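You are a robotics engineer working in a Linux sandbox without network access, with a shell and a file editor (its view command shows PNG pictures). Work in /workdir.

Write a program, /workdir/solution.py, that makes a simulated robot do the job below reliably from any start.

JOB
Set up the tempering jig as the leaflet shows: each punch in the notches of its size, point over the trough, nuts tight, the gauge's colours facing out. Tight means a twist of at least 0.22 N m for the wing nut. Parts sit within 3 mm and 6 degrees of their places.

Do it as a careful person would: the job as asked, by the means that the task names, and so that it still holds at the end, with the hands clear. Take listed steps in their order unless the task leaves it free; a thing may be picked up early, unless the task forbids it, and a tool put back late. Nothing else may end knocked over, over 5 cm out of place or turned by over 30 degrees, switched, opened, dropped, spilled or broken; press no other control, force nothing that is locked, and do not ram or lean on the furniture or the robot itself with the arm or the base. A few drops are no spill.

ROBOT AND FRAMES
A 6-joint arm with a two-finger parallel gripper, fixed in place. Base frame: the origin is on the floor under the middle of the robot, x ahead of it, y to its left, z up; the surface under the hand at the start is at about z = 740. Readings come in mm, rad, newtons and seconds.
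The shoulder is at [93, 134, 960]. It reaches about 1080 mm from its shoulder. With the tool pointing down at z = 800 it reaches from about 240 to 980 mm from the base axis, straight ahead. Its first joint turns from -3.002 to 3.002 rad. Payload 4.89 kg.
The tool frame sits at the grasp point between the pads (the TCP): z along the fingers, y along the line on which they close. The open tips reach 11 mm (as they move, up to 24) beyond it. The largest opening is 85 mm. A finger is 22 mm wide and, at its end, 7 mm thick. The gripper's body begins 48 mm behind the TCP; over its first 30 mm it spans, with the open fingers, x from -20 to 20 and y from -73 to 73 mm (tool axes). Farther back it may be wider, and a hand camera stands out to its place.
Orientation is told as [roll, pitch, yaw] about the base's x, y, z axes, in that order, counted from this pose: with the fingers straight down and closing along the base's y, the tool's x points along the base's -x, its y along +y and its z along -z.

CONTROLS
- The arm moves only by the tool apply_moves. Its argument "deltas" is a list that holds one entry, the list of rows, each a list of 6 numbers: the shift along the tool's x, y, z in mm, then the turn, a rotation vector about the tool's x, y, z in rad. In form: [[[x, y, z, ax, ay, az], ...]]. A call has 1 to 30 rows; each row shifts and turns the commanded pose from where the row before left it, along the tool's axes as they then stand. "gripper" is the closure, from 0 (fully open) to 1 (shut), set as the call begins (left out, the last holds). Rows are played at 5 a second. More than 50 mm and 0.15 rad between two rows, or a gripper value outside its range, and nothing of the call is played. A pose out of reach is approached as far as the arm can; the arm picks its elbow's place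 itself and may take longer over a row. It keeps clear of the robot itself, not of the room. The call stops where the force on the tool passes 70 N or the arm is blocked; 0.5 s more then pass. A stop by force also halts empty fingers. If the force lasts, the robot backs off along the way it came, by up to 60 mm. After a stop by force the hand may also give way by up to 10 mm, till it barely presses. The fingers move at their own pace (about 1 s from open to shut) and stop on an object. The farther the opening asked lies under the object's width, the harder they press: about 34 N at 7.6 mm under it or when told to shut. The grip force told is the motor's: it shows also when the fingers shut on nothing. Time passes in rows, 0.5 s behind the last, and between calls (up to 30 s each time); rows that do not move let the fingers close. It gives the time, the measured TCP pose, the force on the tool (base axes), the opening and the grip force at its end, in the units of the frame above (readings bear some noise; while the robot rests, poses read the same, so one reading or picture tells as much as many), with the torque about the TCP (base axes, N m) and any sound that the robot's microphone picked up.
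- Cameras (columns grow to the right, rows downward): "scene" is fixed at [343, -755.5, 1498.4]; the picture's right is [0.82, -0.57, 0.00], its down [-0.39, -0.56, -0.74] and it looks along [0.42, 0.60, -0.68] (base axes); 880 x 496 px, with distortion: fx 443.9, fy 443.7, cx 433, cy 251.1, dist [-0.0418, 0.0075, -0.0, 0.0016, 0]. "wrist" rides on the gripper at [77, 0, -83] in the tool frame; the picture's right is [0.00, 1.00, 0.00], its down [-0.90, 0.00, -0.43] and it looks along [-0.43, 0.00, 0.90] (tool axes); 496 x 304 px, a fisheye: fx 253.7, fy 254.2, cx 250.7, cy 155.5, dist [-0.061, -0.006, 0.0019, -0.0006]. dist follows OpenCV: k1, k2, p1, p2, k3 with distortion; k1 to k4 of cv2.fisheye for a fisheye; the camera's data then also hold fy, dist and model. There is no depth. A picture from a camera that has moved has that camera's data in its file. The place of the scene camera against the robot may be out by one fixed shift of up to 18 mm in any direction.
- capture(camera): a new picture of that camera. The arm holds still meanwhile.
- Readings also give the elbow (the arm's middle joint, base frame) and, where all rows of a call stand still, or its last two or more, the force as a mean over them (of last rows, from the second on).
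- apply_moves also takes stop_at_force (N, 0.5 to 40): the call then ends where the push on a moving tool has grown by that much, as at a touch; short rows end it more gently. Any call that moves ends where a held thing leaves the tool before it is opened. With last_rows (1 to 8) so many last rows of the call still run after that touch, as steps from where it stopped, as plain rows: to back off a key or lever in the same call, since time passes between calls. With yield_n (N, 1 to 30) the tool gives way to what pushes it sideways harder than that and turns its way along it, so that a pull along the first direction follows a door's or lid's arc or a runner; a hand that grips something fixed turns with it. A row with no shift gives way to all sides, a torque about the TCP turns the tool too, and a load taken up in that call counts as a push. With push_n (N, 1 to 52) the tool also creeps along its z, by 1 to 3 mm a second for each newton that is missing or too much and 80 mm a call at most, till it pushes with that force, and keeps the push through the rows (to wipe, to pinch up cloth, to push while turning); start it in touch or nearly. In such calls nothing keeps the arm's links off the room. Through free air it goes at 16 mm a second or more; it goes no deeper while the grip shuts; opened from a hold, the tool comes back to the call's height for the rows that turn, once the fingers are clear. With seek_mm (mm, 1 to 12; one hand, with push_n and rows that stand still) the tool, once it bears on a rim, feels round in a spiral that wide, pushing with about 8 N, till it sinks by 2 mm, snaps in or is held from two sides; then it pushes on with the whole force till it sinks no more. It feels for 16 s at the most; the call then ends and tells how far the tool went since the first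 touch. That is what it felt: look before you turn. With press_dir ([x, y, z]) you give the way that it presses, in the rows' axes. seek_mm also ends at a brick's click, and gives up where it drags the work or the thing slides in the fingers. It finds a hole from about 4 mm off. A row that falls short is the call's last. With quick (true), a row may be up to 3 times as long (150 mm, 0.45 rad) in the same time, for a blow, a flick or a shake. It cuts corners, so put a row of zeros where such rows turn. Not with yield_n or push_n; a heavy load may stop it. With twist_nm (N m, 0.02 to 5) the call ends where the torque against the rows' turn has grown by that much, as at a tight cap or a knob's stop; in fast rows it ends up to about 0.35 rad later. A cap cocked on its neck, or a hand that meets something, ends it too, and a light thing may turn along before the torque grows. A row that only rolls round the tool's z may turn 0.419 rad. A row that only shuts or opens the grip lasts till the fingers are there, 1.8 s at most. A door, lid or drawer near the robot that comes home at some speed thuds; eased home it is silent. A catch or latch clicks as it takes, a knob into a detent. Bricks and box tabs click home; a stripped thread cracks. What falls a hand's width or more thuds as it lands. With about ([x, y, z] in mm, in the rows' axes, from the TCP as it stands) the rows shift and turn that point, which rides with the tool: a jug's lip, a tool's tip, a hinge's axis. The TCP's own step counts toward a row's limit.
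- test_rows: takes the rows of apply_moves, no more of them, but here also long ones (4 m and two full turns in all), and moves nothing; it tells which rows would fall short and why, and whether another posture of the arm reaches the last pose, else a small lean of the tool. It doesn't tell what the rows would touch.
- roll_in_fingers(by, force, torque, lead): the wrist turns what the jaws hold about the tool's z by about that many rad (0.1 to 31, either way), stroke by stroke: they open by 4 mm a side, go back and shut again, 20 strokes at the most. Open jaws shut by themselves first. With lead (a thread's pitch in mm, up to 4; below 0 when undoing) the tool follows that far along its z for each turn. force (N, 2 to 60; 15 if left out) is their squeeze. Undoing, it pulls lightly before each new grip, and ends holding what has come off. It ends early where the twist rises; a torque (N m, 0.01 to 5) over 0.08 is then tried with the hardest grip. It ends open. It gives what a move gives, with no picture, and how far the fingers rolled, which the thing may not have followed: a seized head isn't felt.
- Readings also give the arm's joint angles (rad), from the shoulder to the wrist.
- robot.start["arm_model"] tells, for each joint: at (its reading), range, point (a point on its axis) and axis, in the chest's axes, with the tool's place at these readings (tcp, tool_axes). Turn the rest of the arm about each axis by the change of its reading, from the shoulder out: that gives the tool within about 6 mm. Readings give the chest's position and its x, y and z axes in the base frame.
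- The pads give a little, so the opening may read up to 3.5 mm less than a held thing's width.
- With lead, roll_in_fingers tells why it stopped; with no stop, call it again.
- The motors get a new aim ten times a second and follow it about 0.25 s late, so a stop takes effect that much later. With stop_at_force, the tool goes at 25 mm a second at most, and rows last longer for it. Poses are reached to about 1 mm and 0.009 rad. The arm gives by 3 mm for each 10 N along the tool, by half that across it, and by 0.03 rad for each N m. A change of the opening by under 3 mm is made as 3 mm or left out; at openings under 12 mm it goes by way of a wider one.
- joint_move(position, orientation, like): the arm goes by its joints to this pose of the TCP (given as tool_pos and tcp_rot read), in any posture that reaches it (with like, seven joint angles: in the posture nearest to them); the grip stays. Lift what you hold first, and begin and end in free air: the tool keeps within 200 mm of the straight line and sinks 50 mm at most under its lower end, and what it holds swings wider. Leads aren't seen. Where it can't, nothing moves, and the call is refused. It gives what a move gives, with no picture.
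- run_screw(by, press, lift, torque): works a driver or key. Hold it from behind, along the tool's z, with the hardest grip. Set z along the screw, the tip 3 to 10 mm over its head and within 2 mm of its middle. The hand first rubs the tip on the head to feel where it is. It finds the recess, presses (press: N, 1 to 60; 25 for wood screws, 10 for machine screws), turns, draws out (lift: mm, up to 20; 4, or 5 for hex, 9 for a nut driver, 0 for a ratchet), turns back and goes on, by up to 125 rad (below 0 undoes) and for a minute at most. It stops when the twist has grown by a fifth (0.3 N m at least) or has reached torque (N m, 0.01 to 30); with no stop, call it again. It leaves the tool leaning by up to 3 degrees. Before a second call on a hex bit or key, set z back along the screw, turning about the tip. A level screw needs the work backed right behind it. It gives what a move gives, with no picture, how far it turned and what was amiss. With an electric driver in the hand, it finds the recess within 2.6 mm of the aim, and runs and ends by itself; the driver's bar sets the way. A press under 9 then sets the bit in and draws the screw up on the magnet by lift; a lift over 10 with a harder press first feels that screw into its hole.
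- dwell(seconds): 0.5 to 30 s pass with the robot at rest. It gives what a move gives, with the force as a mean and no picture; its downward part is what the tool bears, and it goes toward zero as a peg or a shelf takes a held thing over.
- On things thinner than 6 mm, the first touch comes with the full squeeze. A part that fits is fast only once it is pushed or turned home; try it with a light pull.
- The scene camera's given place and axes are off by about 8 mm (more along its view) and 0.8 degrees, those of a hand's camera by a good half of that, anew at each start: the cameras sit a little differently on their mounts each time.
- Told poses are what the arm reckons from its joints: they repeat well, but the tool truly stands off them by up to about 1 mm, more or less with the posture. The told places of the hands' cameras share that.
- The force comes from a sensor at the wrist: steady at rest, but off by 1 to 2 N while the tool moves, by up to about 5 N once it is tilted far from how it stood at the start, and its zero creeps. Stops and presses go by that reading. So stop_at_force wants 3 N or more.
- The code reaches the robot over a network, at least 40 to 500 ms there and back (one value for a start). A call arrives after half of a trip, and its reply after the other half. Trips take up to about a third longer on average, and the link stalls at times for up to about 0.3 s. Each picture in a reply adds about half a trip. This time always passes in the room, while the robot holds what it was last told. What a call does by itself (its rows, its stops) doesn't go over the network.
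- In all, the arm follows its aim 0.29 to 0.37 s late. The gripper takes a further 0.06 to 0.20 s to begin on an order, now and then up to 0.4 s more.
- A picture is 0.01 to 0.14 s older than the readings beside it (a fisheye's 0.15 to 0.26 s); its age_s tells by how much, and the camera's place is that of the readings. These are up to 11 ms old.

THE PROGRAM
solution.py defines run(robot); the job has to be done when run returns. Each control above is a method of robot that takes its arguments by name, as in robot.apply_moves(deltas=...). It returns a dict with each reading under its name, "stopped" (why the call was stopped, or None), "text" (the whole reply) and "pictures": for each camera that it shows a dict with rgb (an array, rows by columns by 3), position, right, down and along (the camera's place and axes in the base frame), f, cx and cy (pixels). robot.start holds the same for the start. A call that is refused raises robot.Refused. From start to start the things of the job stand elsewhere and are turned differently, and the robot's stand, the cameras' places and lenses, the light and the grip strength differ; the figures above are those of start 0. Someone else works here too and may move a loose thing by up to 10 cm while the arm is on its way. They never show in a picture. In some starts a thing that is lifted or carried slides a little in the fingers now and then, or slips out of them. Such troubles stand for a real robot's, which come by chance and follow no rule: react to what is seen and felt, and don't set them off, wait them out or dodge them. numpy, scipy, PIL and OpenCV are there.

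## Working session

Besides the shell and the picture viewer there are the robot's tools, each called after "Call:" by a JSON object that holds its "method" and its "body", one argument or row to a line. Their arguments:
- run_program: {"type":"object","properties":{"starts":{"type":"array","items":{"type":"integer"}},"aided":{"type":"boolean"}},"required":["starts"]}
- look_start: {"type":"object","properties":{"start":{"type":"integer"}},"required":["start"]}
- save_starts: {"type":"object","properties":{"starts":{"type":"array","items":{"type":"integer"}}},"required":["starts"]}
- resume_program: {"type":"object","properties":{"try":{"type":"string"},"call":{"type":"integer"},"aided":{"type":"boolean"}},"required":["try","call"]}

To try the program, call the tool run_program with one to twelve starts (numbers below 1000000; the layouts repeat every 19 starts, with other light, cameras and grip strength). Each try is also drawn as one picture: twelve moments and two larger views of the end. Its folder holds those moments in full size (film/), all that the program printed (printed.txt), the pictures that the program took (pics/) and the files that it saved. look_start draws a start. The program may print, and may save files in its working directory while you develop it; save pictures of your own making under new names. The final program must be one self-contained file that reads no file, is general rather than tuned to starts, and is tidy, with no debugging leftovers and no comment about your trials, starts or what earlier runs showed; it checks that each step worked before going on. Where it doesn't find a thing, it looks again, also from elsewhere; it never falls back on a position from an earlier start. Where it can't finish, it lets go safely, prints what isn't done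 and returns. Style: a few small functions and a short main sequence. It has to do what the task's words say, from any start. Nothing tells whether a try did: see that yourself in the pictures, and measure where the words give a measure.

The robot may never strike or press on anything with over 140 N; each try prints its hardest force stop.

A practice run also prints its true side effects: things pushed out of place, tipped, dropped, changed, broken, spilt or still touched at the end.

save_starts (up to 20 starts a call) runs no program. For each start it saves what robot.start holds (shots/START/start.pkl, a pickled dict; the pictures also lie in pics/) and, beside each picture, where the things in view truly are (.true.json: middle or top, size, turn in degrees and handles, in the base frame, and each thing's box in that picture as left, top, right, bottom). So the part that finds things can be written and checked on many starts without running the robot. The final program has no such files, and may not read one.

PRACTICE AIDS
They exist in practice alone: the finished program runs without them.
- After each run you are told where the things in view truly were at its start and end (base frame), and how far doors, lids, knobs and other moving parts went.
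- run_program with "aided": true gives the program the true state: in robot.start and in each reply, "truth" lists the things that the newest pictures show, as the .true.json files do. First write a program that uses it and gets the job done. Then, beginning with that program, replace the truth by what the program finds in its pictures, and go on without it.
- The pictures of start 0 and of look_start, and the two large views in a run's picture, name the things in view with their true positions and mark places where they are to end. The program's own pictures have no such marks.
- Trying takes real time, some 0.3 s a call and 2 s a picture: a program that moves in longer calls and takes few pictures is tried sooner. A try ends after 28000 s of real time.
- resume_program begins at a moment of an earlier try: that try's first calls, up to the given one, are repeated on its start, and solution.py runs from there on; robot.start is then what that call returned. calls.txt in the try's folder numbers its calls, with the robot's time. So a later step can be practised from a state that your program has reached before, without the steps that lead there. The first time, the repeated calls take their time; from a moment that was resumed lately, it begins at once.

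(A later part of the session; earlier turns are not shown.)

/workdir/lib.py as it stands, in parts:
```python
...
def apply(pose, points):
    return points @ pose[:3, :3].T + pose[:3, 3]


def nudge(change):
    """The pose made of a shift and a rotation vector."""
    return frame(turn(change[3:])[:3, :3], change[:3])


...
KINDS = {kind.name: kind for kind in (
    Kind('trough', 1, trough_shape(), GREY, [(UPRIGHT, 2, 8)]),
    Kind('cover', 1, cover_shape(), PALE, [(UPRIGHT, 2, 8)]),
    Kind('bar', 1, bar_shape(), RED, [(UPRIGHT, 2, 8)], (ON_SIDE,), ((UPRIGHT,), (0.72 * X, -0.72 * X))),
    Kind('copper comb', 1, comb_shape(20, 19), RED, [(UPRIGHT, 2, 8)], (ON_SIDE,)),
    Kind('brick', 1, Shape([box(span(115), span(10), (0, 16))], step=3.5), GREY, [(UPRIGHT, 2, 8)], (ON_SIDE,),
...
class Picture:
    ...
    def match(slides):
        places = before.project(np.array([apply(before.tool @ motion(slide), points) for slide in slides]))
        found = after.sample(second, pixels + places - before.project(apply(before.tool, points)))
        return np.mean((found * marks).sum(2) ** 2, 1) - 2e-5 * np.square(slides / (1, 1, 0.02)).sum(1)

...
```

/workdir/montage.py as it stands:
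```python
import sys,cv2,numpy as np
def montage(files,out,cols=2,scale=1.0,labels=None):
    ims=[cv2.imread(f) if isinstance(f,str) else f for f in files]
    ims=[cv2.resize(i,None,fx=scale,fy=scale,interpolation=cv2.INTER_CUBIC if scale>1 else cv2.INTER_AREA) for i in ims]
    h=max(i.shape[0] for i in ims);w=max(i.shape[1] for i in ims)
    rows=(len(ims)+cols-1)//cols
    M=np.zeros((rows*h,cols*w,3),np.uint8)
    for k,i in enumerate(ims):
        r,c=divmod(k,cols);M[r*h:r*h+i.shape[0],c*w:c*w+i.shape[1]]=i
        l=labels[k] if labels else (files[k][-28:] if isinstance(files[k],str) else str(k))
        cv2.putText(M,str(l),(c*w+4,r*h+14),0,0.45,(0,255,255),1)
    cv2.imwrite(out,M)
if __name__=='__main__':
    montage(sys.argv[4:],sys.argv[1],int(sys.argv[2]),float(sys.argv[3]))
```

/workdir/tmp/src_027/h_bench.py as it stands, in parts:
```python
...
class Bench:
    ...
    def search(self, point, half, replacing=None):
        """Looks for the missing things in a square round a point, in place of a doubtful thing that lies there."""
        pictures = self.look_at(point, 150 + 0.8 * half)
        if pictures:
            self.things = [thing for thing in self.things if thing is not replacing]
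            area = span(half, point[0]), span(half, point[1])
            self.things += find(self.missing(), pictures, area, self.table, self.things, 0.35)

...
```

View /workdir/tmp/a.png

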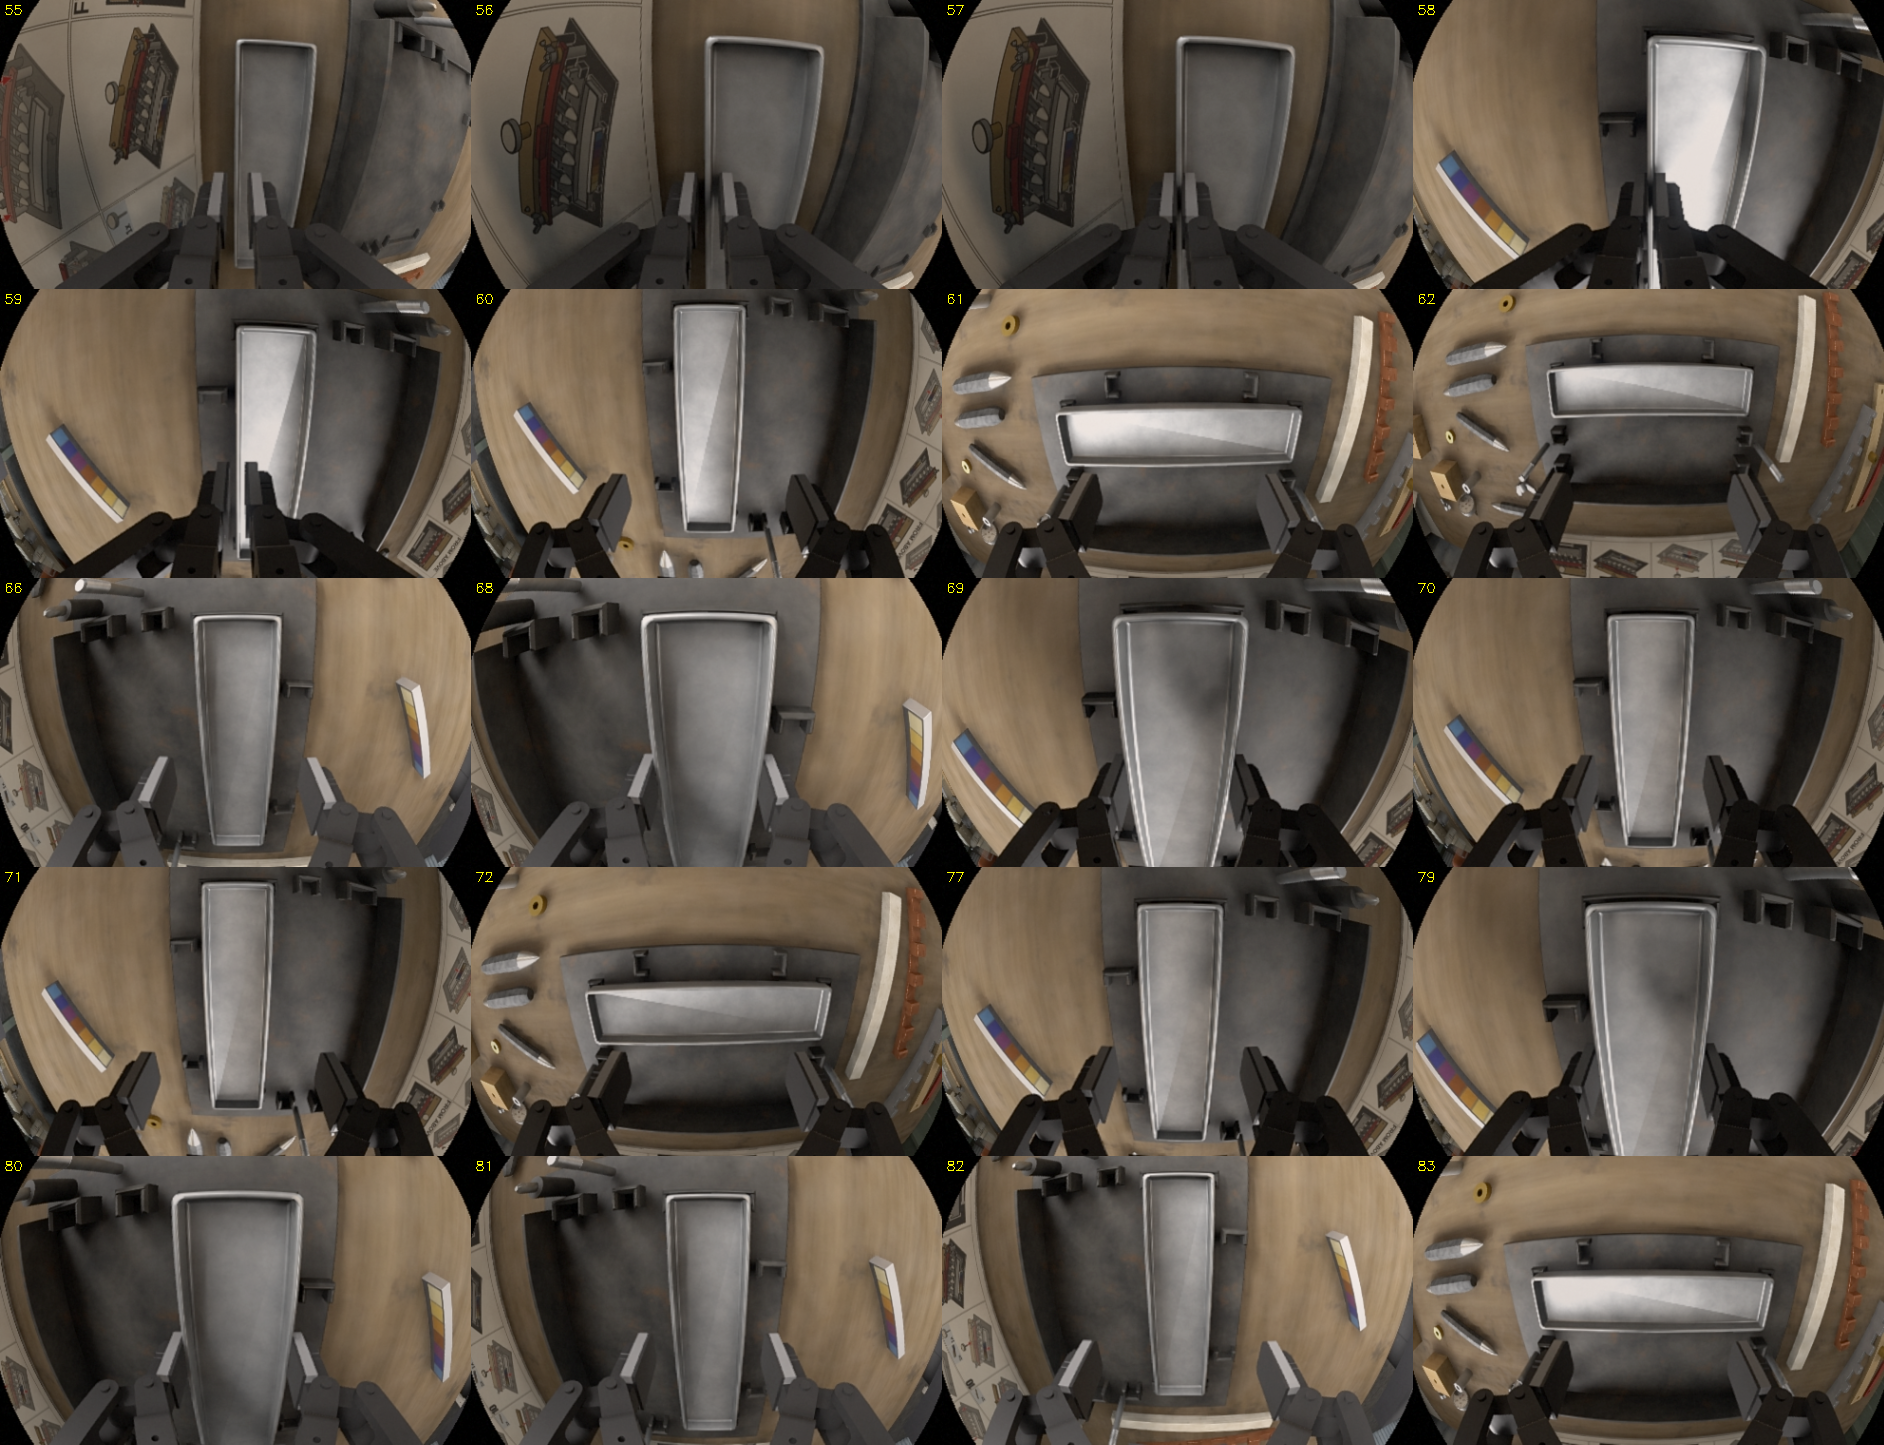

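```bash
cd /workdir; cat > t43.py <<'E'
from dv import *
import re,collections
D=collections.defaultdict(list)
for run in sorted(glob.glob('runs/02[347]_*')):
    kind=None
    for l in open(run+'/log.txt'):
        m=re.match(r'\[\d+\] == ([a-z ]+) \[',l)
        if m: kind=m[1]
        m=re.search(r'sits (\w+) \[([^]]*)\] ([\d.]+)',l)
        if m:
            e=np.array(m[2].split(),float)/(1,1,1,1e3,1e3,1e3);c=KINDS[kind].shape.corners;mv=apply(nudge(e),c)-c
            D[kind].append((round(abs(mv[:,2]).max(),1),m[1],round(np.hypot(*(apply(nudge(e),KINDS[kind].shape.middle)-KINDS[kind].shape.middle)[:2]),1),float(m[3])))
for k,v in D.items():
    v.sort(reverse=True);print(k,len(v),'dz',[(float(a),b[0]) for a,b,*_ in v[:5]],'aside',[float(a) for a in sorted([x[2] for x in v])[::-1][:4]],'support',sorted(x[3] for x in v)[:3])
E
python t43.py
```

```text
trough 24 dz [(1.7, 'T'), (1.7, 'T'), (1.6, 'T'), (1.6, 'T'), (1.5, 'T')] aside [1.7, 1.3, 1.2, 1.1] support [0.67, 0.67, 0.67]
brick 24 dz [(1.6, 'T'), (1.4, 'T'), (1.4, 'T'), (1.3, 'T'), (1.2, 'T')] aside [1.6, 1.4, 1.3, 1.3] support [0.66, 0.69, 0.73]
steel comb 24 dz [(1.2, 'T'), (1.1, 'T'), (0.9, 'T'), (0.8, 'T'), (0.7, 'T')] aside [1.1, 1.0, 0.8, 0.8] support [0.56, 0.64, 0.64]
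copper comb 24 dz [(1.6, 'T'), (1.6, 'T'), (1.4, 'T'), (1.3, 'T'), (1.1, 'T')] aside [0.9, 0.9, 0.9, 0.8] support [0.51, 0.59, 0.6]
small punch 45 dz [(1.8, 'T'), (1.6, 'T'), (1.5, 'T'), (1.5, 'T'), (1.3, 'T')] aside [1.4, 1.3, 1.1, 1.1] support [0.51, 0.58, 0.61]
medium punch 44 dz [(2.3, 'T'), (2.1, 'T'), (1.8, 'T'), (1.4, 'T'), (1.2, 'T')] aside [1.1, 1.1, 0.9, 0.9] support [0.54, 0.58, 0.6]
large punch 44 dz [(2.2, 'T'), (2.1, 'T'), (1.7, 'T'), (1.5, 'T'), (1.5, 'T')] aside [1.1, 0.9, 0.9, 0.8] support [0.51, 0.54, 0.57]
sleeve 43 dz [(1.0, 'T'), (0.8, 'T'), (0.8, 'T'), (0.7, 'T'), (0.7, 'T')] aside [1.1, 1.1, 1.1, 1.0] support [0.55, 0.58, 0.59]
bar 20 dz [(1.6, 'T'), (1.4, 'T'), (1.4, 'T'), (1.1, 'T'), (1.1, 'T')] aside [2.0, 2.0, 1.7, 1.5] support [0.64, 0.7, 0.71]
collar 39 dz [(2.3, 'T'), (2.0, 'T'), (2.0, 'T'), (1.8, 'T'), (1.7, 'T')] aside [1.3, 1.2, 1.0, 1.0] support [0.63, 0.63, 0.64]
nut 36 dz [(1.1, 'T'), (1.0, 'T'), (1.0, 'T'), (0.9, 'T'), (0.9, 'T')] aside [0.7, 0.6, 0.6, 0.5] support [0.52, 0.53, 0.55]
cover 17 dz [(2.3, 'T'), (2.2, 'T'), (2.2, 'T'), (2.1, 'T'), (1.8, 'T')] aside [1.5, 1.5, 1.3, 1.2] support [0.69, 0.73, 0.75]
gauge 17 dz [(1.4, 'T'), (1.2, 'T'), (1.2, 'T'), (1.1, 'T'), (1.0, 'T')] aside [1.6, 1.0, 0.9, 0.8] support [0.69, 0.74, 0.74]
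thermometer 16 dz [(1.7, 'T'), (1.5, 'T'), (1.3, 'T'), (1.3, 'T'), (1.3, 'T')] aside [2.3, 2.0, 1.8, 1.6] support [0.67, 0.69, 0.7]
```

```bash
cd /workdir; cmp solution.py tmp/final_v1.py && echo same; wc -l solution.py; ls runs | tail -5; grep -n "open(\|pickle\|np.load\|imread\|truth" solution.py
```

```text
same
1895 solution.py
031_start107
031_start108
031_start109
031_start110
031_start111
```

Call:
{"method": "run_program", "body": {
  "starts": [112,113,114,115,116,117,118,119,120,121]
}}

```text
start 112: the program ran to its end; ended at 1703 s after 859 calls; force stops 0; side effects: none; picture: runs/032_start112/film.png
truly, at the start (base frame, mm): tempering jig base middle [645.0, -105.0, 784.0], turned -90.0 degrees; firebrick strip middle [685.0, 109.0, 748.0], turned 0.0 degrees; copper comb middle [628.0, 158.0, 749.0], turned 3.0 degrees; steel comb middle [674.0, 198.0, 757.0], turned 0.0 degrees; quench trough middle [804.0, -69.0, 748.0], turned -89.0 degrees; small hardened punch middle [777.0, -358.0, 748.0], turned -55.0 degrees; medium hardened punch middle [456.0, 61.0, 749.0], turned 61.0 degrees; large hardened punch middle [659.0, -360.0, 751.0], turned -87.0 degrees; large hardened punch middle [609.0, -369.0, 751.0], turned -88.0 degrees; medium hardened punch middle [901.0, -450.0, 749.0], turned -59.0 degrees; small hardened punch middle [344.0, -415.0, 748.0], turned -27.0 degrees; clamp bar middle [656.0, 247.0, 751.0], turned -1.0 degrees; spacer sleeve middle [402.0, -569.0, 762.0], turned -26.0 degrees; brass collar middle [842.0, -546.0, 744.0], turned 113.0 degrees; spacer sleeve middle [515.0, -352.0, 762.0], turned -154.0 degrees; brass collar middle [468.0, -446.0, 744.0], turned 176.0 degrees
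truly, at the end (base frame, mm): tempering jig base middle [645.0, -105.0, 784.0], turned -90.0 degrees; copper comb middle [703.0, -105.0, 775.0], turned 90.0 degrees; steel comb middle [658.0, -105.0, 767.0], turned -90.0 degrees; quench trough middle [603.0, -105.0, 758.0], turned 90.0 degrees; small hardened punch middle [672.0, -10.0, 785.0], turned -180.0 degrees; medium hardened punch middle [669.0, -163.0, 783.0], turned 180.0 degrees; large hardened punch middle [667.0, -86.0, 782.0], turned 180.0 degrees; large hardened punch middle [667.0, -125.0, 782.0], turned -180.0 degrees; medium hardened punch middle [669.0, -48.0, 783.0], turned -180.0 degrees; small hardened punch middle [671.0, -201.0, 785.0], turned -180.0 degrees; clamp bar middle [676.0, -104.0, 804.0], turned -90.0 degrees; spacer sleeve middle [675.0, 30.0, 772.0], turned 17.0 degrees; brass collar middle [675.0, 30.0, 806.0], turned 143.0 degrees; spacer sleeve middle [675.0, -240.0, 772.0], turned 111.0 degrees; brass collar middle [675.0, -240.0, 806.0], turned 84.0 degrees; heat cover middle [716.0, -106.0, 811.0], turned 90.0 degrees
A wing nut is tight at 0.47 N m.
A wing nut is tight at 0.50 N m.
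The jig is set up.

start 113: the program ran to its end; ended at 1919 s after 912 calls; force stops 0; side effects: none; picture: runs/032_start113/film.png
truly, at the start (base frame, mm): tempering jig base middle [645.0, -105.0, 784.0], turned -90.0 degrees; firebrick strip middle [665.0, 83.0, 748.0], turned 4.0 degrees; copper comb middle [743.0, 151.0, 749.0], turned -7.0 degrees; steel comb middle [415.0, 148.0, 757.0], turned -154.0 degrees; quench trough middle [799.0, -91.0, 748.0], turned -90.0 degrees; small hardened punch middle [738.0, -353.0, 748.0], turned -92.0 degrees; medium hardened punch middle [416.0, -185.0, 749.0], turned -78.0 degrees; large hardened punch middle [679.0, -354.0, 751.0], turned -84.0 degrees; large hardened punch middle [555.0, -350.0, 751.0], turned -81.0 degrees; medium hardened punch middle [805.0, -349.0, 749.0], turned -88.0 degrees; small hardened punch middle [469.0, -516.0, 748.0], turned -109.0 degrees; clamp bar middle [640.0, 242.0, 751.0], turned 3.0 degrees; spacer sleeve middle [505.0, -276.0, 762.0], turned -109.0 degrees; brass collar middle [793.0, -600.0, 744.0], turned 16.0 degrees; spacer sleeve middle [686.0, -501.0, 762.0], turned 32.0 degrees; brass collar middle [391.0, -331.0, 744.0], turned 36.0 degrees
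truly, at the end (base frame, mm): tempering jig base middle [645.0, -105.0, 784.0], turned -90.0 degrees; copper comb middle [702.0, -105.0, 775.0], turned -90.0 degrees; steel comb middle [658.0, -105.0, 767.0], turned 90.0 degrees; quench trough middle [602.0, -104.0, 758.0], turned 90.0 degrees; small hardened punch middle [672.0, -10.0, 785.0], turned 180.0 degrees; medium hardened punch middle [669.0, -162.0, 783.0], turned -180.0 degrees; large hardened punch middle [666.0, -86.0, 782.0], turned -180.0 degrees; large hardened punch middle [666.0, -124.0, 782.0], turned -180.0 degrees; medium hardened punch middle [669.0, -48.0, 783.0], turned -180.0 degrees; small hardened punch middle [671.0, -200.0, 785.0], turned -180.0 degrees; clamp bar middle [674.0, -104.0, 804.0], turned -90.0 degrees; spacer sleeve middle [674.0, -240.0, 772.0], turned 14.0 degrees; brass collar middle [675.0, 31.0, 806.0], turned 62.0 degrees; spacer sleeve middle [674.0, 31.0, 772.0], turned 103.0 degrees; brass collar middle [674.0, -240.0, 806.0], turned -85.0 degrees; heat cover middle [716.0, -106.0, 811.0], turned -90.0 degrees
Working on the steel comb: the steel comb did not go in.
A wing nut is tight at 0.54 N m.
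A wing nut is tight at 0.51 N m.
The jig is set up.

start 114: the program ran to its end; ended at 2140 s after 942 calls; force stops 0; side effects: none; picture: runs/032_start114/film.png
truly, at the start (base frame, mm): tempering jig base middle [695.0, -55.0, 784.0], turned -90.0 degrees; firebrick strip middle [718.0, 150.0, 748.0], turned 1.0 degrees; copper comb middle [719.0, 191.0, 749.0], turned 0.0 degrees; steel comb middle [710.0, 250.0, 757.0], turned 0.0 degrees; quench trough middle [840.0, -45.0, 748.0], turned -90.0 degrees; small hardened punch middle [817.0, -335.0, 748.0], turned -82.0 degrees; medium hardened punch middle [378.0, -166.0, 749.0], turned 22.0 degrees; large hardened punch middle [739.0, -290.0, 751.0], turned -98.0 degrees; large hardened punch middle [639.0, -309.0, 751.0], turned -86.0 degrees; medium hardened punch middle [955.0, -322.0, 749.0], turned 3.0 degrees; small hardened punch middle [688.0, -284.0, 748.0], turned -90.0 degrees; clamp bar middle [602.0, 325.0, 751.0], turned 179.0 degrees; spacer sleeve middle [985.0, -434.0, 762.0], turned 98.0 degrees; brass collar middle [541.0, -333.0, 744.0], turned 109.0 degrees; spacer sleeve middle [627.0, -430.0, 762.0], turned 41.0 degrees; brass collar middle [514.0, -197.0, 744.0], turned 161.0 degrees
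truly, at the end (base frame, mm): tempering jig base middle [695.0, -55.0, 784.0], turned -90.0 degrees; copper comb middle [753.0, -55.0, 775.0], turned -90.0 degrees; steel comb middle [709.0, -55.0, 767.0], turned -90.0 degrees; quench trough middle [654.0, -54.0, 758.0], turned -90.0 degrees; small hardened punch middle [722.0, 40.0, 785.0], turned 180.0 degrees; medium hardened punch middle [720.0, -112.0, 783.0], turned 180.0 degrees; large hardened punch middle [717.0, -36.0, 782.0], turned -180.0 degrees; large hardened punch middle [717.0, -75.0, 782.0], turned -180.0 degrees; medium hardened punch middle [719.0, 2.0, 783.0], turned 180.0 degrees; small hardened punch middle [723.0, -150.0, 785.0], turned -180.0 degrees; clamp bar middle [727.0, -55.0, 804.0], turned -90.0 degrees; spacer sleeve middle [725.0, 81.0, 772.0], turned 52.0 degrees; brass collar middle [726.0, 80.0, 806.0], turned 114.0 degrees; spacer sleeve middle [726.0, -190.0, 772.0], turned 158.0 degrees; brass collar middle [726.0, -190.0, 806.0], turned 23.0 degrees; heat cover middle [767.0, -55.0, 811.0], turned 90.0 degrees
A wing nut is tight at 0.54 N m.
Working on the nut: the nut could not be got hold of.
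A wing nut is tight at 0.51 N m.
The jig is set up.

start 115: the program ran to its end; ended at 1914 s after 887 calls; force stops 0; side effects: none; picture: runs/032_start115/film.png
truly, at the start (base frame, mm): tempering jig base middle [695.0, -105.0, 784.0], turned -90.0 degrees; firebrick strip middle [758.0, 107.0, 748.0], turned -12.0 degrees; copper comb middle [729.0, 189.0, 749.0], turned -2.0 degrees; steel comb middle [558.0, 88.0, 757.0], turned 84.0 degrees; quench trough middle [846.0, -71.0, 748.0], turned -93.0 degrees; small hardened punch middle [839.0, -312.0, 748.0], turned -94.0 degrees; medium hardened punch middle [710.0, -307.0, 749.0], turned -12.0 degrees; large hardened punch middle [705.0, -372.0, 751.0], turned 4.0 degrees; large hardened punch middle [523.0, -118.0, 751.0], turned -95.0 degrees; medium hardened punch middle [921.0, -436.0, 749.0], turned 42.0 degrees; small hardened punch middle [497.0, -267.0, 748.0], turned 125.0 degrees; clamp bar middle [719.0, 235.0, 751.0], turned -1.0 degrees; spacer sleeve middle [598.0, -434.0, 762.0], turned -174.0 degrees; brass collar middle [836.0, -410.0, 744.0], turned -17.0 degrees; spacer sleeve middle [570.0, -534.0, 762.0], turned -122.0 degrees; brass collar middle [426.0, -298.0, 744.0], turned -79.0 degrees
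truly, at the end (base frame, mm): tempering jig base middle [695.0, -105.0, 784.0], turned -90.0 degrees; copper comb middle [753.0, -105.0, 775.0], turned -90.0 degrees; steel comb middle [708.0, -105.0, 767.0], turned 90.0 degrees; quench trough middle [654.0, -104.0, 758.0], turned -90.0 degrees; small hardened punch middle [723.0, -9.0, 785.0], turned 180.0 degrees; medium hardened punch middle [719.0, -161.0, 783.0], turned -180.0 degrees; large hardened punch middle [717.0, -86.0, 782.0], turned -180.0 degrees; large hardened punch middle [717.0, -124.0, 782.0], turned 180.0 degrees; medium hardened punch middle [719.0, -47.0, 783.0], turned -180.0 degrees; small hardened punch middle [722.0, -200.0, 785.0], turned -179.0 degrees; clamp bar middle [725.0, -105.0, 804.0], turned 90.0 degrees; spacer sleeve middle [725.0, -239.0, 772.0], turned -44.0 degrees; brass collar middle [724.0, 31.0, 806.0], turned 67.0 degrees; spacer sleeve middle [725.0, 31.0, 772.0], turned -56.0 degrees; brass collar middle [725.0, -240.0, 806.0], turned 103.0 degrees; heat cover middle [767.0, -106.0, 811.0], turned 90.0 degrees
A wing nut is tight at 0.45 N m.
A wing nut is tight at 0.47 N m.
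Working on the thermometer: the thermometer could not be got hold of.
The jig is set up.

start 116: the program ran to its end; ended at 1816 s after 880 calls; force stops 0; side effects: none; picture: runs/032_start116/film.png
truly, at the start (base frame, mm): tempering jig base middle [595.0, -5.0, 784.0], turned -90.0 degrees; firebrick strip middle [510.0, 199.0, 748.0], turned -3.0 degrees; copper comb middle [681.0, 271.0, 749.0], turned 3.0 degrees; steel comb middle [616.0, 337.0, 757.0], turned 5.0 degrees; quench trough middle [740.0, 37.0, 748.0], turned -90.0 degrees; small hardened punch middle [642.0, -282.0, 748.0], turned -81.0 degrees; medium hardened punch middle [854.0, -327.0, 749.0], turned -10.0 degrees; large hardened punch middle [286.0, -72.0, 751.0], turned 170.0 degrees; large hardened punch middle [559.0, -262.0, 751.0], turned -91.0 degrees; medium hardened punch middle [712.0, -258.0, 749.0], turned -105.0 degrees; small hardened punch middle [463.0, -57.0, 748.0], turned 95.0 degrees; clamp bar middle [682.0, 405.0, 751.0], turned -173.0 degrees; spacer sleeve middle [625.0, -377.0, 762.0], turned -134.0 degrees; brass collar middle [463.0, -161.0, 744.0], turned 123.0 degrees; spacer sleeve middle [458.0, -502.0, 762.0], turned -16.0 degrees; brass collar middle [521.0, -392.0, 744.0], turned 166.0 degrees
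truly, at the end (base frame, mm): tempering jig base middle [595.0, -5.0, 784.0], turned -90.0 degrees; copper comb middle [653.0, -5.0, 775.0], turned -90.0 degrees; steel comb middle [608.0, -5.0, 767.0], turned -90.0 degrees; quench trough middle [553.0, -5.0, 758.0], turned 90.0 degrees; small hardened punch middle [623.0, 90.0, 785.0], turned -180.0 degrees; medium hardened punch middle [619.0, 52.0, 783.0], turned -180.0 degrees; large hardened punch middle [617.0, -24.0, 782.0], turned 180.0 degrees; large hardened punch middle [617.0, 14.0, 782.0], turned -180.0 degrees; medium hardened punch middle [619.0, -63.0, 783.0], turned -180.0 degrees; small hardened punch middle [622.0, -100.0, 785.0], turned -179.0 degrees; clamp bar middle [626.0, -6.0, 804.0], turned -90.0 degrees; spacer sleeve middle [624.0, 130.0, 772.0], turned -158.0 degrees; brass collar middle [626.0, -140.0, 806.0], turned -68.0 degrees; spacer sleeve middle [625.0, -140.0, 772.0], turned -112.0 degrees; brass collar middle [625.0, 130.0, 806.0], turned 113.0 degrees; heat cover middle [667.0, -6.0, 811.0], turned 90.0 degrees
A wing nut is tight at 0.56 N m.
A wing nut is tight at 0.56 N m.
The jig is set up.

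start 117: the program ran to its end; ended at 2066 s after 1001 calls; force stops 0; side effects: none; picture: runs/032_start117/film.png
truly, at the start (base frame, mm): tempering jig base middle [695.0, -105.0, 784.0], turned -90.0 degrees; firebrick strip middle [618.0, 100.0, 748.0], turned 175.0 degrees; copper comb middle [803.0, 151.0, 749.0], turned 1.0 degrees; steel comb middle [682.0, 193.0, 757.0], turned 2.0 degrees; quench trough middle [842.0, -62.0, 748.0], turned -92.0 degrees; small hardened punch middle [787.0, -304.0, 748.0], turned -168.0 degrees; medium hardened punch middle [511.0, -353.0, 749.0], turned 90.0 degrees; large hardened punch middle [486.0, -165.0, 751.0], turned 138.0 degrees; large hardened punch middle [463.0, -253.0, 751.0], turned -172.0 degrees; medium hardened punch middle [973.0, -522.0, 749.0], turned 30.0 degrees; small hardened punch middle [678.0, -400.0, 748.0], turned -94.0 degrees; clamp bar middle [775.0, 254.0, 751.0], turned -10.0 degrees; spacer sleeve middle [536.0, -607.0, 762.0], turned 106.0 degrees; brass collar middle [642.0, -492.0, 744.0], turned 105.0 degrees; spacer sleeve middle [776.0, -429.0, 762.0], turned 117.0 degrees; brass collar middle [814.0, -357.0, 744.0], turned -136.0 degrees
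truly, at the end (base frame, mm): tempering jig base middle [695.0, -105.0, 784.0], turned -90.0 degrees; firebrick strip middle [753.0, -105.0, 758.0], turned -90.0 degrees; copper comb middle [753.0, -105.0, 775.0], turned 90.0 degrees; steel comb middle [709.0, -105.0, 767.0], turned 90.0 degrees; quench trough middle [654.0, -105.0, 758.0], turned 90.0 degrees; small hardened punch middle [722.0, -10.0, 785.0], turned -180.0 degrees; medium hardened punch middle [720.0, -162.0, 783.0], turned 180.0 degrees; large hardened punch middle [717.0, -125.0, 782.0], turned 180.0 degrees; large hardened punch middle [717.0, -86.0, 782.0], turned -180.0 degrees; medium hardened punch middle [720.0, -48.0, 783.0], turned 180.0 degrees; small hardened punch middle [722.0, -201.0, 785.0], turned 180.0 degrees; clamp bar middle [726.0, -106.0, 804.0], turned 90.0 degrees; spacer sleeve middle [726.0, -240.0, 772.0], turned -161.0 degrees; brass collar middle [726.0, -240.0, 806.0], turned 118.0 degrees; spacer sleeve middle [726.0, 30.0, 772.0], turned -114.0 degrees; brass collar middle [726.0, 30.0, 806.0], turned -114.0 degrees
A wing nut is tight at 0.61 N m.
A wing nut is tight at 0.47 N m.
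Working on the cover: a move was cut short.
The cover has dropped out of the fingers.
Working on the thermometer: the thermometer did not go in.
The jig is set up.

start 118: the program ran to its end; ended at 1938 s after 926 calls; force stops 0; side effects: none; picture: runs/032_start118/film.png
truly, at the start (base frame, mm): tempering jig base middle [645.0, -205.0, 784.0], turned -90.0 degrees; firebrick strip middle [565.0, -9.0, 748.0], turned -9.0 degrees; copper comb middle [655.0, 64.0, 749.0], turned 4.0 degrees; steel comb middle [610.0, 108.0, 757.0], turned 1.0 degrees; quench trough middle [797.0, -209.0, 748.0], turned -93.0 degrees; small hardened punch middle [744.0, -445.0, 748.0], turned -95.0 degrees; medium hardened punch middle [585.0, -478.0, 749.0], turned -4.0 degrees; large hardened punch middle [603.0, -388.0, 751.0], turned -5.0 degrees; large hardened punch middle [473.0, -251.0, 751.0], turned 59.0 degrees; medium hardened punch middle [788.0, -460.0, 749.0], turned -85.0 degrees; small hardened punch middle [966.0, -508.0, 748.0], turned 66.0 degrees; clamp bar middle [689.0, 151.0, 751.0], turned -4.0 degrees; spacer sleeve middle [561.0, -680.0, 762.0], turned -173.0 degrees; brass collar middle [534.0, -529.0, 744.0], turned 158.0 degrees; spacer sleeve middle [434.0, -396.0, 762.0], turned -5.0 degrees; brass collar middle [675.0, -525.0, 744.0], turned 88.0 degrees
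truly, at the end (base frame, mm): tempering jig base middle [645.0, -205.0, 784.0], turned -90.0 degrees; copper comb middle [703.0, -205.0, 775.0], turned -90.0 degrees; steel comb middle [659.0, -205.0, 767.0], turned 90.0 degrees; quench trough middle [603.0, -204.0, 758.0], turned 90.0 degrees; small hardened punch middle [672.0, -301.0, 785.0], turned -179.0 degrees; medium hardened punch middle [670.0, -262.0, 783.0], turned 180.0 degrees; large hardened punch middle [668.0, -186.0, 782.0], turned -180.0 degrees; large hardened punch middle [667.0, -224.0, 782.0], turned -180.0 degrees; medium hardened punch middle [669.0, -149.0, 783.0], turned -180.0 degrees; small hardened punch middle [672.0, -110.0, 785.0], turned -180.0 degrees; clamp bar middle [676.0, -204.0, 804.0], turned -90.0 degrees; spacer sleeve middle [674.0, -70.0, 772.0], turned -130.0 degrees; brass collar middle [675.0, -339.0, 806.0], turned 68.0 degrees; spacer sleeve middle [676.0, -340.0, 772.0], turned 68.0 degrees; brass collar middle [675.0, -69.0, 806.0], turned 113.0 degrees; heat cover middle [717.0, -206.0, 811.0], turned -90.0 degrees
Working on the brick: the brick could not be got hold of.
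A wing nut is tight at 0.50 N m.
A wing nut is tight at 0.52 N m.
The jig is set up.

start 119: the program ran to its end; ended at 1806 s after 891 calls; force stops 0; side effects: none; picture: runs/032_start119/film.png
truly, at the start (base frame, mm): tempering jig base middle [695.0, -155.0, 784.0], turned -90.0 degrees; firebrick strip middle [746.0, 82.0, 748.0], turned 167.0 degrees; copper comb middle [523.0, 13.0, 749.0], turned 87.0 degrees; steel comb middle [690.0, 154.0, 757.0], turned -5.0 degrees; quench trough middle [840.0, -145.0, 748.0], turned -90.0 degrees; small hardened punch middle [790.0, -415.0, 748.0], turned 102.0 degrees; medium hardened punch middle [589.0, -458.0, 749.0], turned -96.0 degrees; large hardened punch middle [709.0, -428.0, 751.0], turned -97.0 degrees; large hardened punch middle [517.0, -636.0, 751.0], turned -137.0 degrees; medium hardened punch middle [841.0, -371.0, 749.0], turned -86.0 degrees; small hardened punch middle [470.0, -196.0, 748.0], turned 140.0 degrees; clamp bar middle [690.0, 201.0, 751.0], turned -1.0 degrees; spacer sleeve middle [646.0, -334.0, 762.0], turned 76.0 degrees; brass collar middle [539.0, -518.0, 744.0], turned -61.0 degrees; spacer sleeve middle [664.0, -510.0, 762.0], turned -12.0 degrees; brass collar middle [655.0, -426.0, 744.0], turned 45.0 degrees
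truly, at the end (base frame, mm): tempering jig base middle [695.0, -155.0, 784.0], turned -90.0 degrees; firebrick strip middle [753.0, -156.0, 758.0], turned -90.0 degrees; copper comb middle [753.0, -156.0, 775.0], turned 90.0 degrees; steel comb middle [708.0, -155.0, 767.0], turned -90.0 degrees; quench trough middle [653.0, -155.0, 758.0], turned 90.0 degrees; small hardened punch middle [722.0, -60.0, 785.0], turned 180.0 degrees; medium hardened punch middle [719.0, -212.0, 783.0], turned -180.0 degrees; large hardened punch middle [717.0, -175.0, 782.0], turned 180.0 degrees; large hardened punch middle [717.0, -137.0, 782.0], turned 180.0 degrees; medium hardened punch middle [720.0, -98.0, 783.0], turned 180.0 degrees; small hardened punch middle [722.0, -251.0, 785.0], turned 180.0 degrees; clamp bar middle [727.0, -155.0, 804.0], turned -90.0 degrees; spacer sleeve middle [726.0, -290.0, 772.0], turned -157.0 degrees; brass collar middle [725.0, -291.0, 806.0], turned 75.0 degrees; spacer sleeve middle [726.0, -21.0, 772.0], turned -81.0 degrees; brass collar middle [726.0, -21.0, 806.0], turned -157.0 degrees
Working on the sleeve: a move was cut short.
The sleeve has dropped out of the fingers.
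A wing nut is tight at 0.53 N m.
A wing nut is tight at 0.45 N m.
The jig is set up.

start 120: the program ran to its end; ended at 1866 s after 881 calls; force stops 0; side effects: none; picture: runs/032_start120/film.png
truly, at the start (base frame, mm): tempering jig base middle [695.0, -5.0, 784.0], turned -90.0 degrees; firebrick strip middle [679.0, 172.0, 748.0], turned 1.0 degrees; copper comb middle [830.0, 489.0, 749.0], turned -6.0 degrees; steel comb middle [706.0, 263.0, 757.0], turned 175.0 degrees; quench trough middle [840.0, 5.0, 748.0], turned -90.0 degrees; small hardened punch middle [797.0, -259.0, 748.0], turned -87.0 degrees; medium hardened punch middle [548.0, 36.0, 749.0], turned -95.0 degrees; large hardened punch middle [722.0, -253.0, 751.0], turned -92.0 degrees; large hardened punch middle [388.0, -376.0, 751.0], turned -178.0 degrees; medium hardened punch middle [908.0, -282.0, 749.0], turned -173.0 degrees; small hardened punch middle [648.0, -268.0, 748.0], turned 60.0 degrees; clamp bar middle [773.0, 351.0, 751.0], turned 0.0 degrees; spacer sleeve middle [786.0, -505.0, 762.0], turned 98.0 degrees; brass collar middle [510.0, -123.0, 744.0], turned -20.0 degrees; spacer sleeve middle [401.0, -217.0, 762.0], turned 136.0 degrees; brass collar middle [527.0, -427.0, 744.0], turned -124.0 degrees
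truly, at the end (base frame, mm): tempering jig base middle [695.0, -5.0, 784.0], turned -90.0 degrees; firebrick strip middle [752.0, -5.0, 758.0], turned 90.0 degrees; copper comb middle [753.0, -5.0, 775.0], turned -90.0 degrees; steel comb middle [708.0, -4.0, 767.0], turned -90.0 degrees; quench trough middle [653.0, -5.0, 758.0], turned 90.0 degrees; small hardened punch middle [723.0, 90.0, 785.0], turned 179.0 degrees; medium hardened punch middle [719.0, -61.0, 783.0], turned 179.0 degrees; large hardened punch middle [717.0, 14.0, 782.0], turned 180.0 degrees; large hardened punch middle [717.0, -24.0, 782.0], turned -180.0 degrees; medium hardened punch middle [720.0, 52.0, 783.0], turned 179.0 degrees; small hardened punch middle [722.0, -100.0, 785.0], turned 179.0 degrees; clamp bar middle [725.0, -6.0, 804.0], turned 90.0 degrees; spacer sleeve middle [725.0, 130.0, 772.0], turned 157.0 degrees; brass collar middle [725.0, -140.0, 806.0], turned 175.0 degrees; spacer sleeve middle [726.0, -139.0, 772.0], turned 112.0 degrees; brass collar middle [726.0, 130.0, 806.0], turned 42.0 degrees
A wing nut is tight at 0.48 N m.
A wing nut is tight at 0.56 N m.
The jig is set up.

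start 121: the program ran to its end; ended at 2018 s after 934 calls; force stops 0; side effects: none; picture: runs/032_start121/film.png
truly, at the start (base frame, mm): tempering jig base middle [645.0, -155.0, 784.0], turned -90.0 degrees; firebrick strip middle [584.0, 36.0, 748.0], turned -2.0 degrees; copper comb middle [562.0, 102.0, 749.0], turned 8.0 degrees; steel comb middle [715.0, 182.0, 757.0], turned -16.0 degrees; quench trough middle [794.0, -132.0, 748.0], turned -87.0 degrees; small hardened punch middle [967.0, -424.0, 748.0], turned -25.0 degrees; medium hardened punch middle [396.0, -561.0, 749.0], turned -162.0 degrees; large hardened punch middle [539.0, -397.0, 751.0], turned 87.0 degrees; large hardened punch middle [584.0, -425.0, 751.0], turned -88.0 degrees; medium hardened punch middle [802.0, -386.0, 749.0], turned -93.0 degrees; small hardened punch middle [657.0, -409.0, 748.0], turned 60.0 degrees; clamp bar middle [699.0, 367.0, 751.0], turned 174.0 degrees; spacer sleeve middle [438.0, -385.0, 762.0], turned -16.0 degrees; brass collar middle [484.0, -335.0, 744.0], turned 6.0 degrees; spacer sleeve middle [744.0, -462.0, 762.0], turned 130.0 degrees; brass collar middle [666.0, -504.0, 744.0], turned 124.0 degrees
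truly, at the end (base frame, mm): tempering jig base middle [645.0, -155.0, 784.0], turned -90.0 degrees; copper comb middle [703.0, -155.0, 775.0], turned 90.0 degrees; steel comb middle [659.0, -155.0, 767.0], turned 90.0 degrees; quench trough middle [604.0, -155.0, 758.0], turned -90.0 degrees; small hardened punch middle [672.0, -60.0, 785.0], turned -180.0 degrees; medium hardened punch middle [670.0, -212.0, 783.0], turned 180.0 degrees; large hardened punch middle [667.0, -174.0, 782.0], turned -180.0 degrees; large hardened punch middle [667.0, -136.0, 782.0], turned -180.0 degrees; medium hardened punch middle [670.0, -98.0, 783.0], turned -180.0 degrees; small hardened punch middle [672.0, -251.0, 785.0], turned -180.0 degrees; clamp bar middle [676.0, -153.0, 804.0], turned 90.0 degrees; spacer sleeve middle [676.0, -289.0, 772.0], turned -127.0 degrees; brass collar middle [676.0, -289.0, 806.0], turned -23.0 degrees; brass collar middle [676.0, -20.0, 806.0], turned -101.0 degrees; heat cover middle [717.0, -155.0, 811.0], turned -90.0 degrees; dial thermometer middle [717.0, -156.0, 816.0], turned 10.0 degrees
Working on the trough: the trough could not be got hold of.
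A wing nut is tight at 0.52 N m.
A wing nut is tight at 0.49 N m.
Working on the gauge: the gauge did not go in.
The jig is set up.
```

```bash
cd /workdir; cat t41.py; python t41.py 'runs/032_*'; ls runs/032_start117 runs/032_start117/film
```

```text
import sys,json,glob,re,cv2,numpy as np
from montage import montage
JIGS={5:(695,-155),6:(695,-5),7:(645,-155),8:(595,-155),9:(595,-205),10:(695,-205),11:(645,-105),12:(695,-55),13:(645,-155),14:(645,-155),15:(645,-155),16:(695,-55)}
def jig(s):
    for f in glob.glob(f'shots/{s%19}/pics/*.true.json'):
        t=json.load(open(f))
        for x in (t if isinstance(t,list) else t['things']):
            if 'jig base' in x['name']: return np.array(x['centre'][:2])
def proj(c,p):
    l=(np.array(p,float)-c['position'])@np.array([c['right'],c['down'],c['along']]).T;o=np.hypot(*l[:2]);a=np.arctan2(o,l[2])
    a*=np.polyval(np.r_[c['dist'][::-1],1],a*a);return l[:2]/o*a*c['f']+(c['cx'],c['cy'])
def crop(f,c,p,k,w,h):
    im=cv2.imread(f);u=proj(c,p);im=np.clip(255*(im/255.)**(1/1.2),0,255).astype(np.uint8)
    return cv2.warpAffine(im,np.float32([[k,0,w/2-k*u[0]],[0,k,h/2-k*u[1]]]),(w,h),flags=cv2.INTER_CUBIC)
if __name__=='__main__':
  ims=[];lab=[]
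  for run in sorted(glob.glob(sys.argv[1])):
    s=int(run.split('start')[1]);J=jig(s);g=np.r_[J+(-93,0),764]
    fs=sorted(glob.glob(run+'/pics/*_wrist.png'),key=lambda f:int(f.split('/')[-1].split('_')[0]))
    C=[json.load(open(f[:-3]+'json')) for f in fs]
    def ok(c):
        d=np.array(c['position'])-g;u=proj(c,g);return np.linalg.norm(d)<260 and d[0]<-0.3*np.linalg.norm(d) and 100<u[0]<400 and 40<u[1]<250
    i=max(i for i,c in enumerate(C) if ok(c));ims.append(crop(fs[i],C[i],g,1.7,440,300));lab.append(f'{s} gauge from outside, pic -{len(fs)-i}')
    ims.append(crop(fs[-1],C[-1],np.r_[J+(60,0),820],1.0,440,300));lab.append(f'{s} last')
  montage(ims,'tmp/a.png',4,1,lab)
runs/032_start117:
calls.txt
film
film.png
pics
printed.txt
solution.py

runs/032_start117/film:
00_0s.png
01_56s.png
02_130s.png
03_213s.png
04_343s.png
05_483s.png
06_755s.png
07_989s.png
08_1217s.png
09_1498s.png
10_1753s.png
11_2066s.png
```

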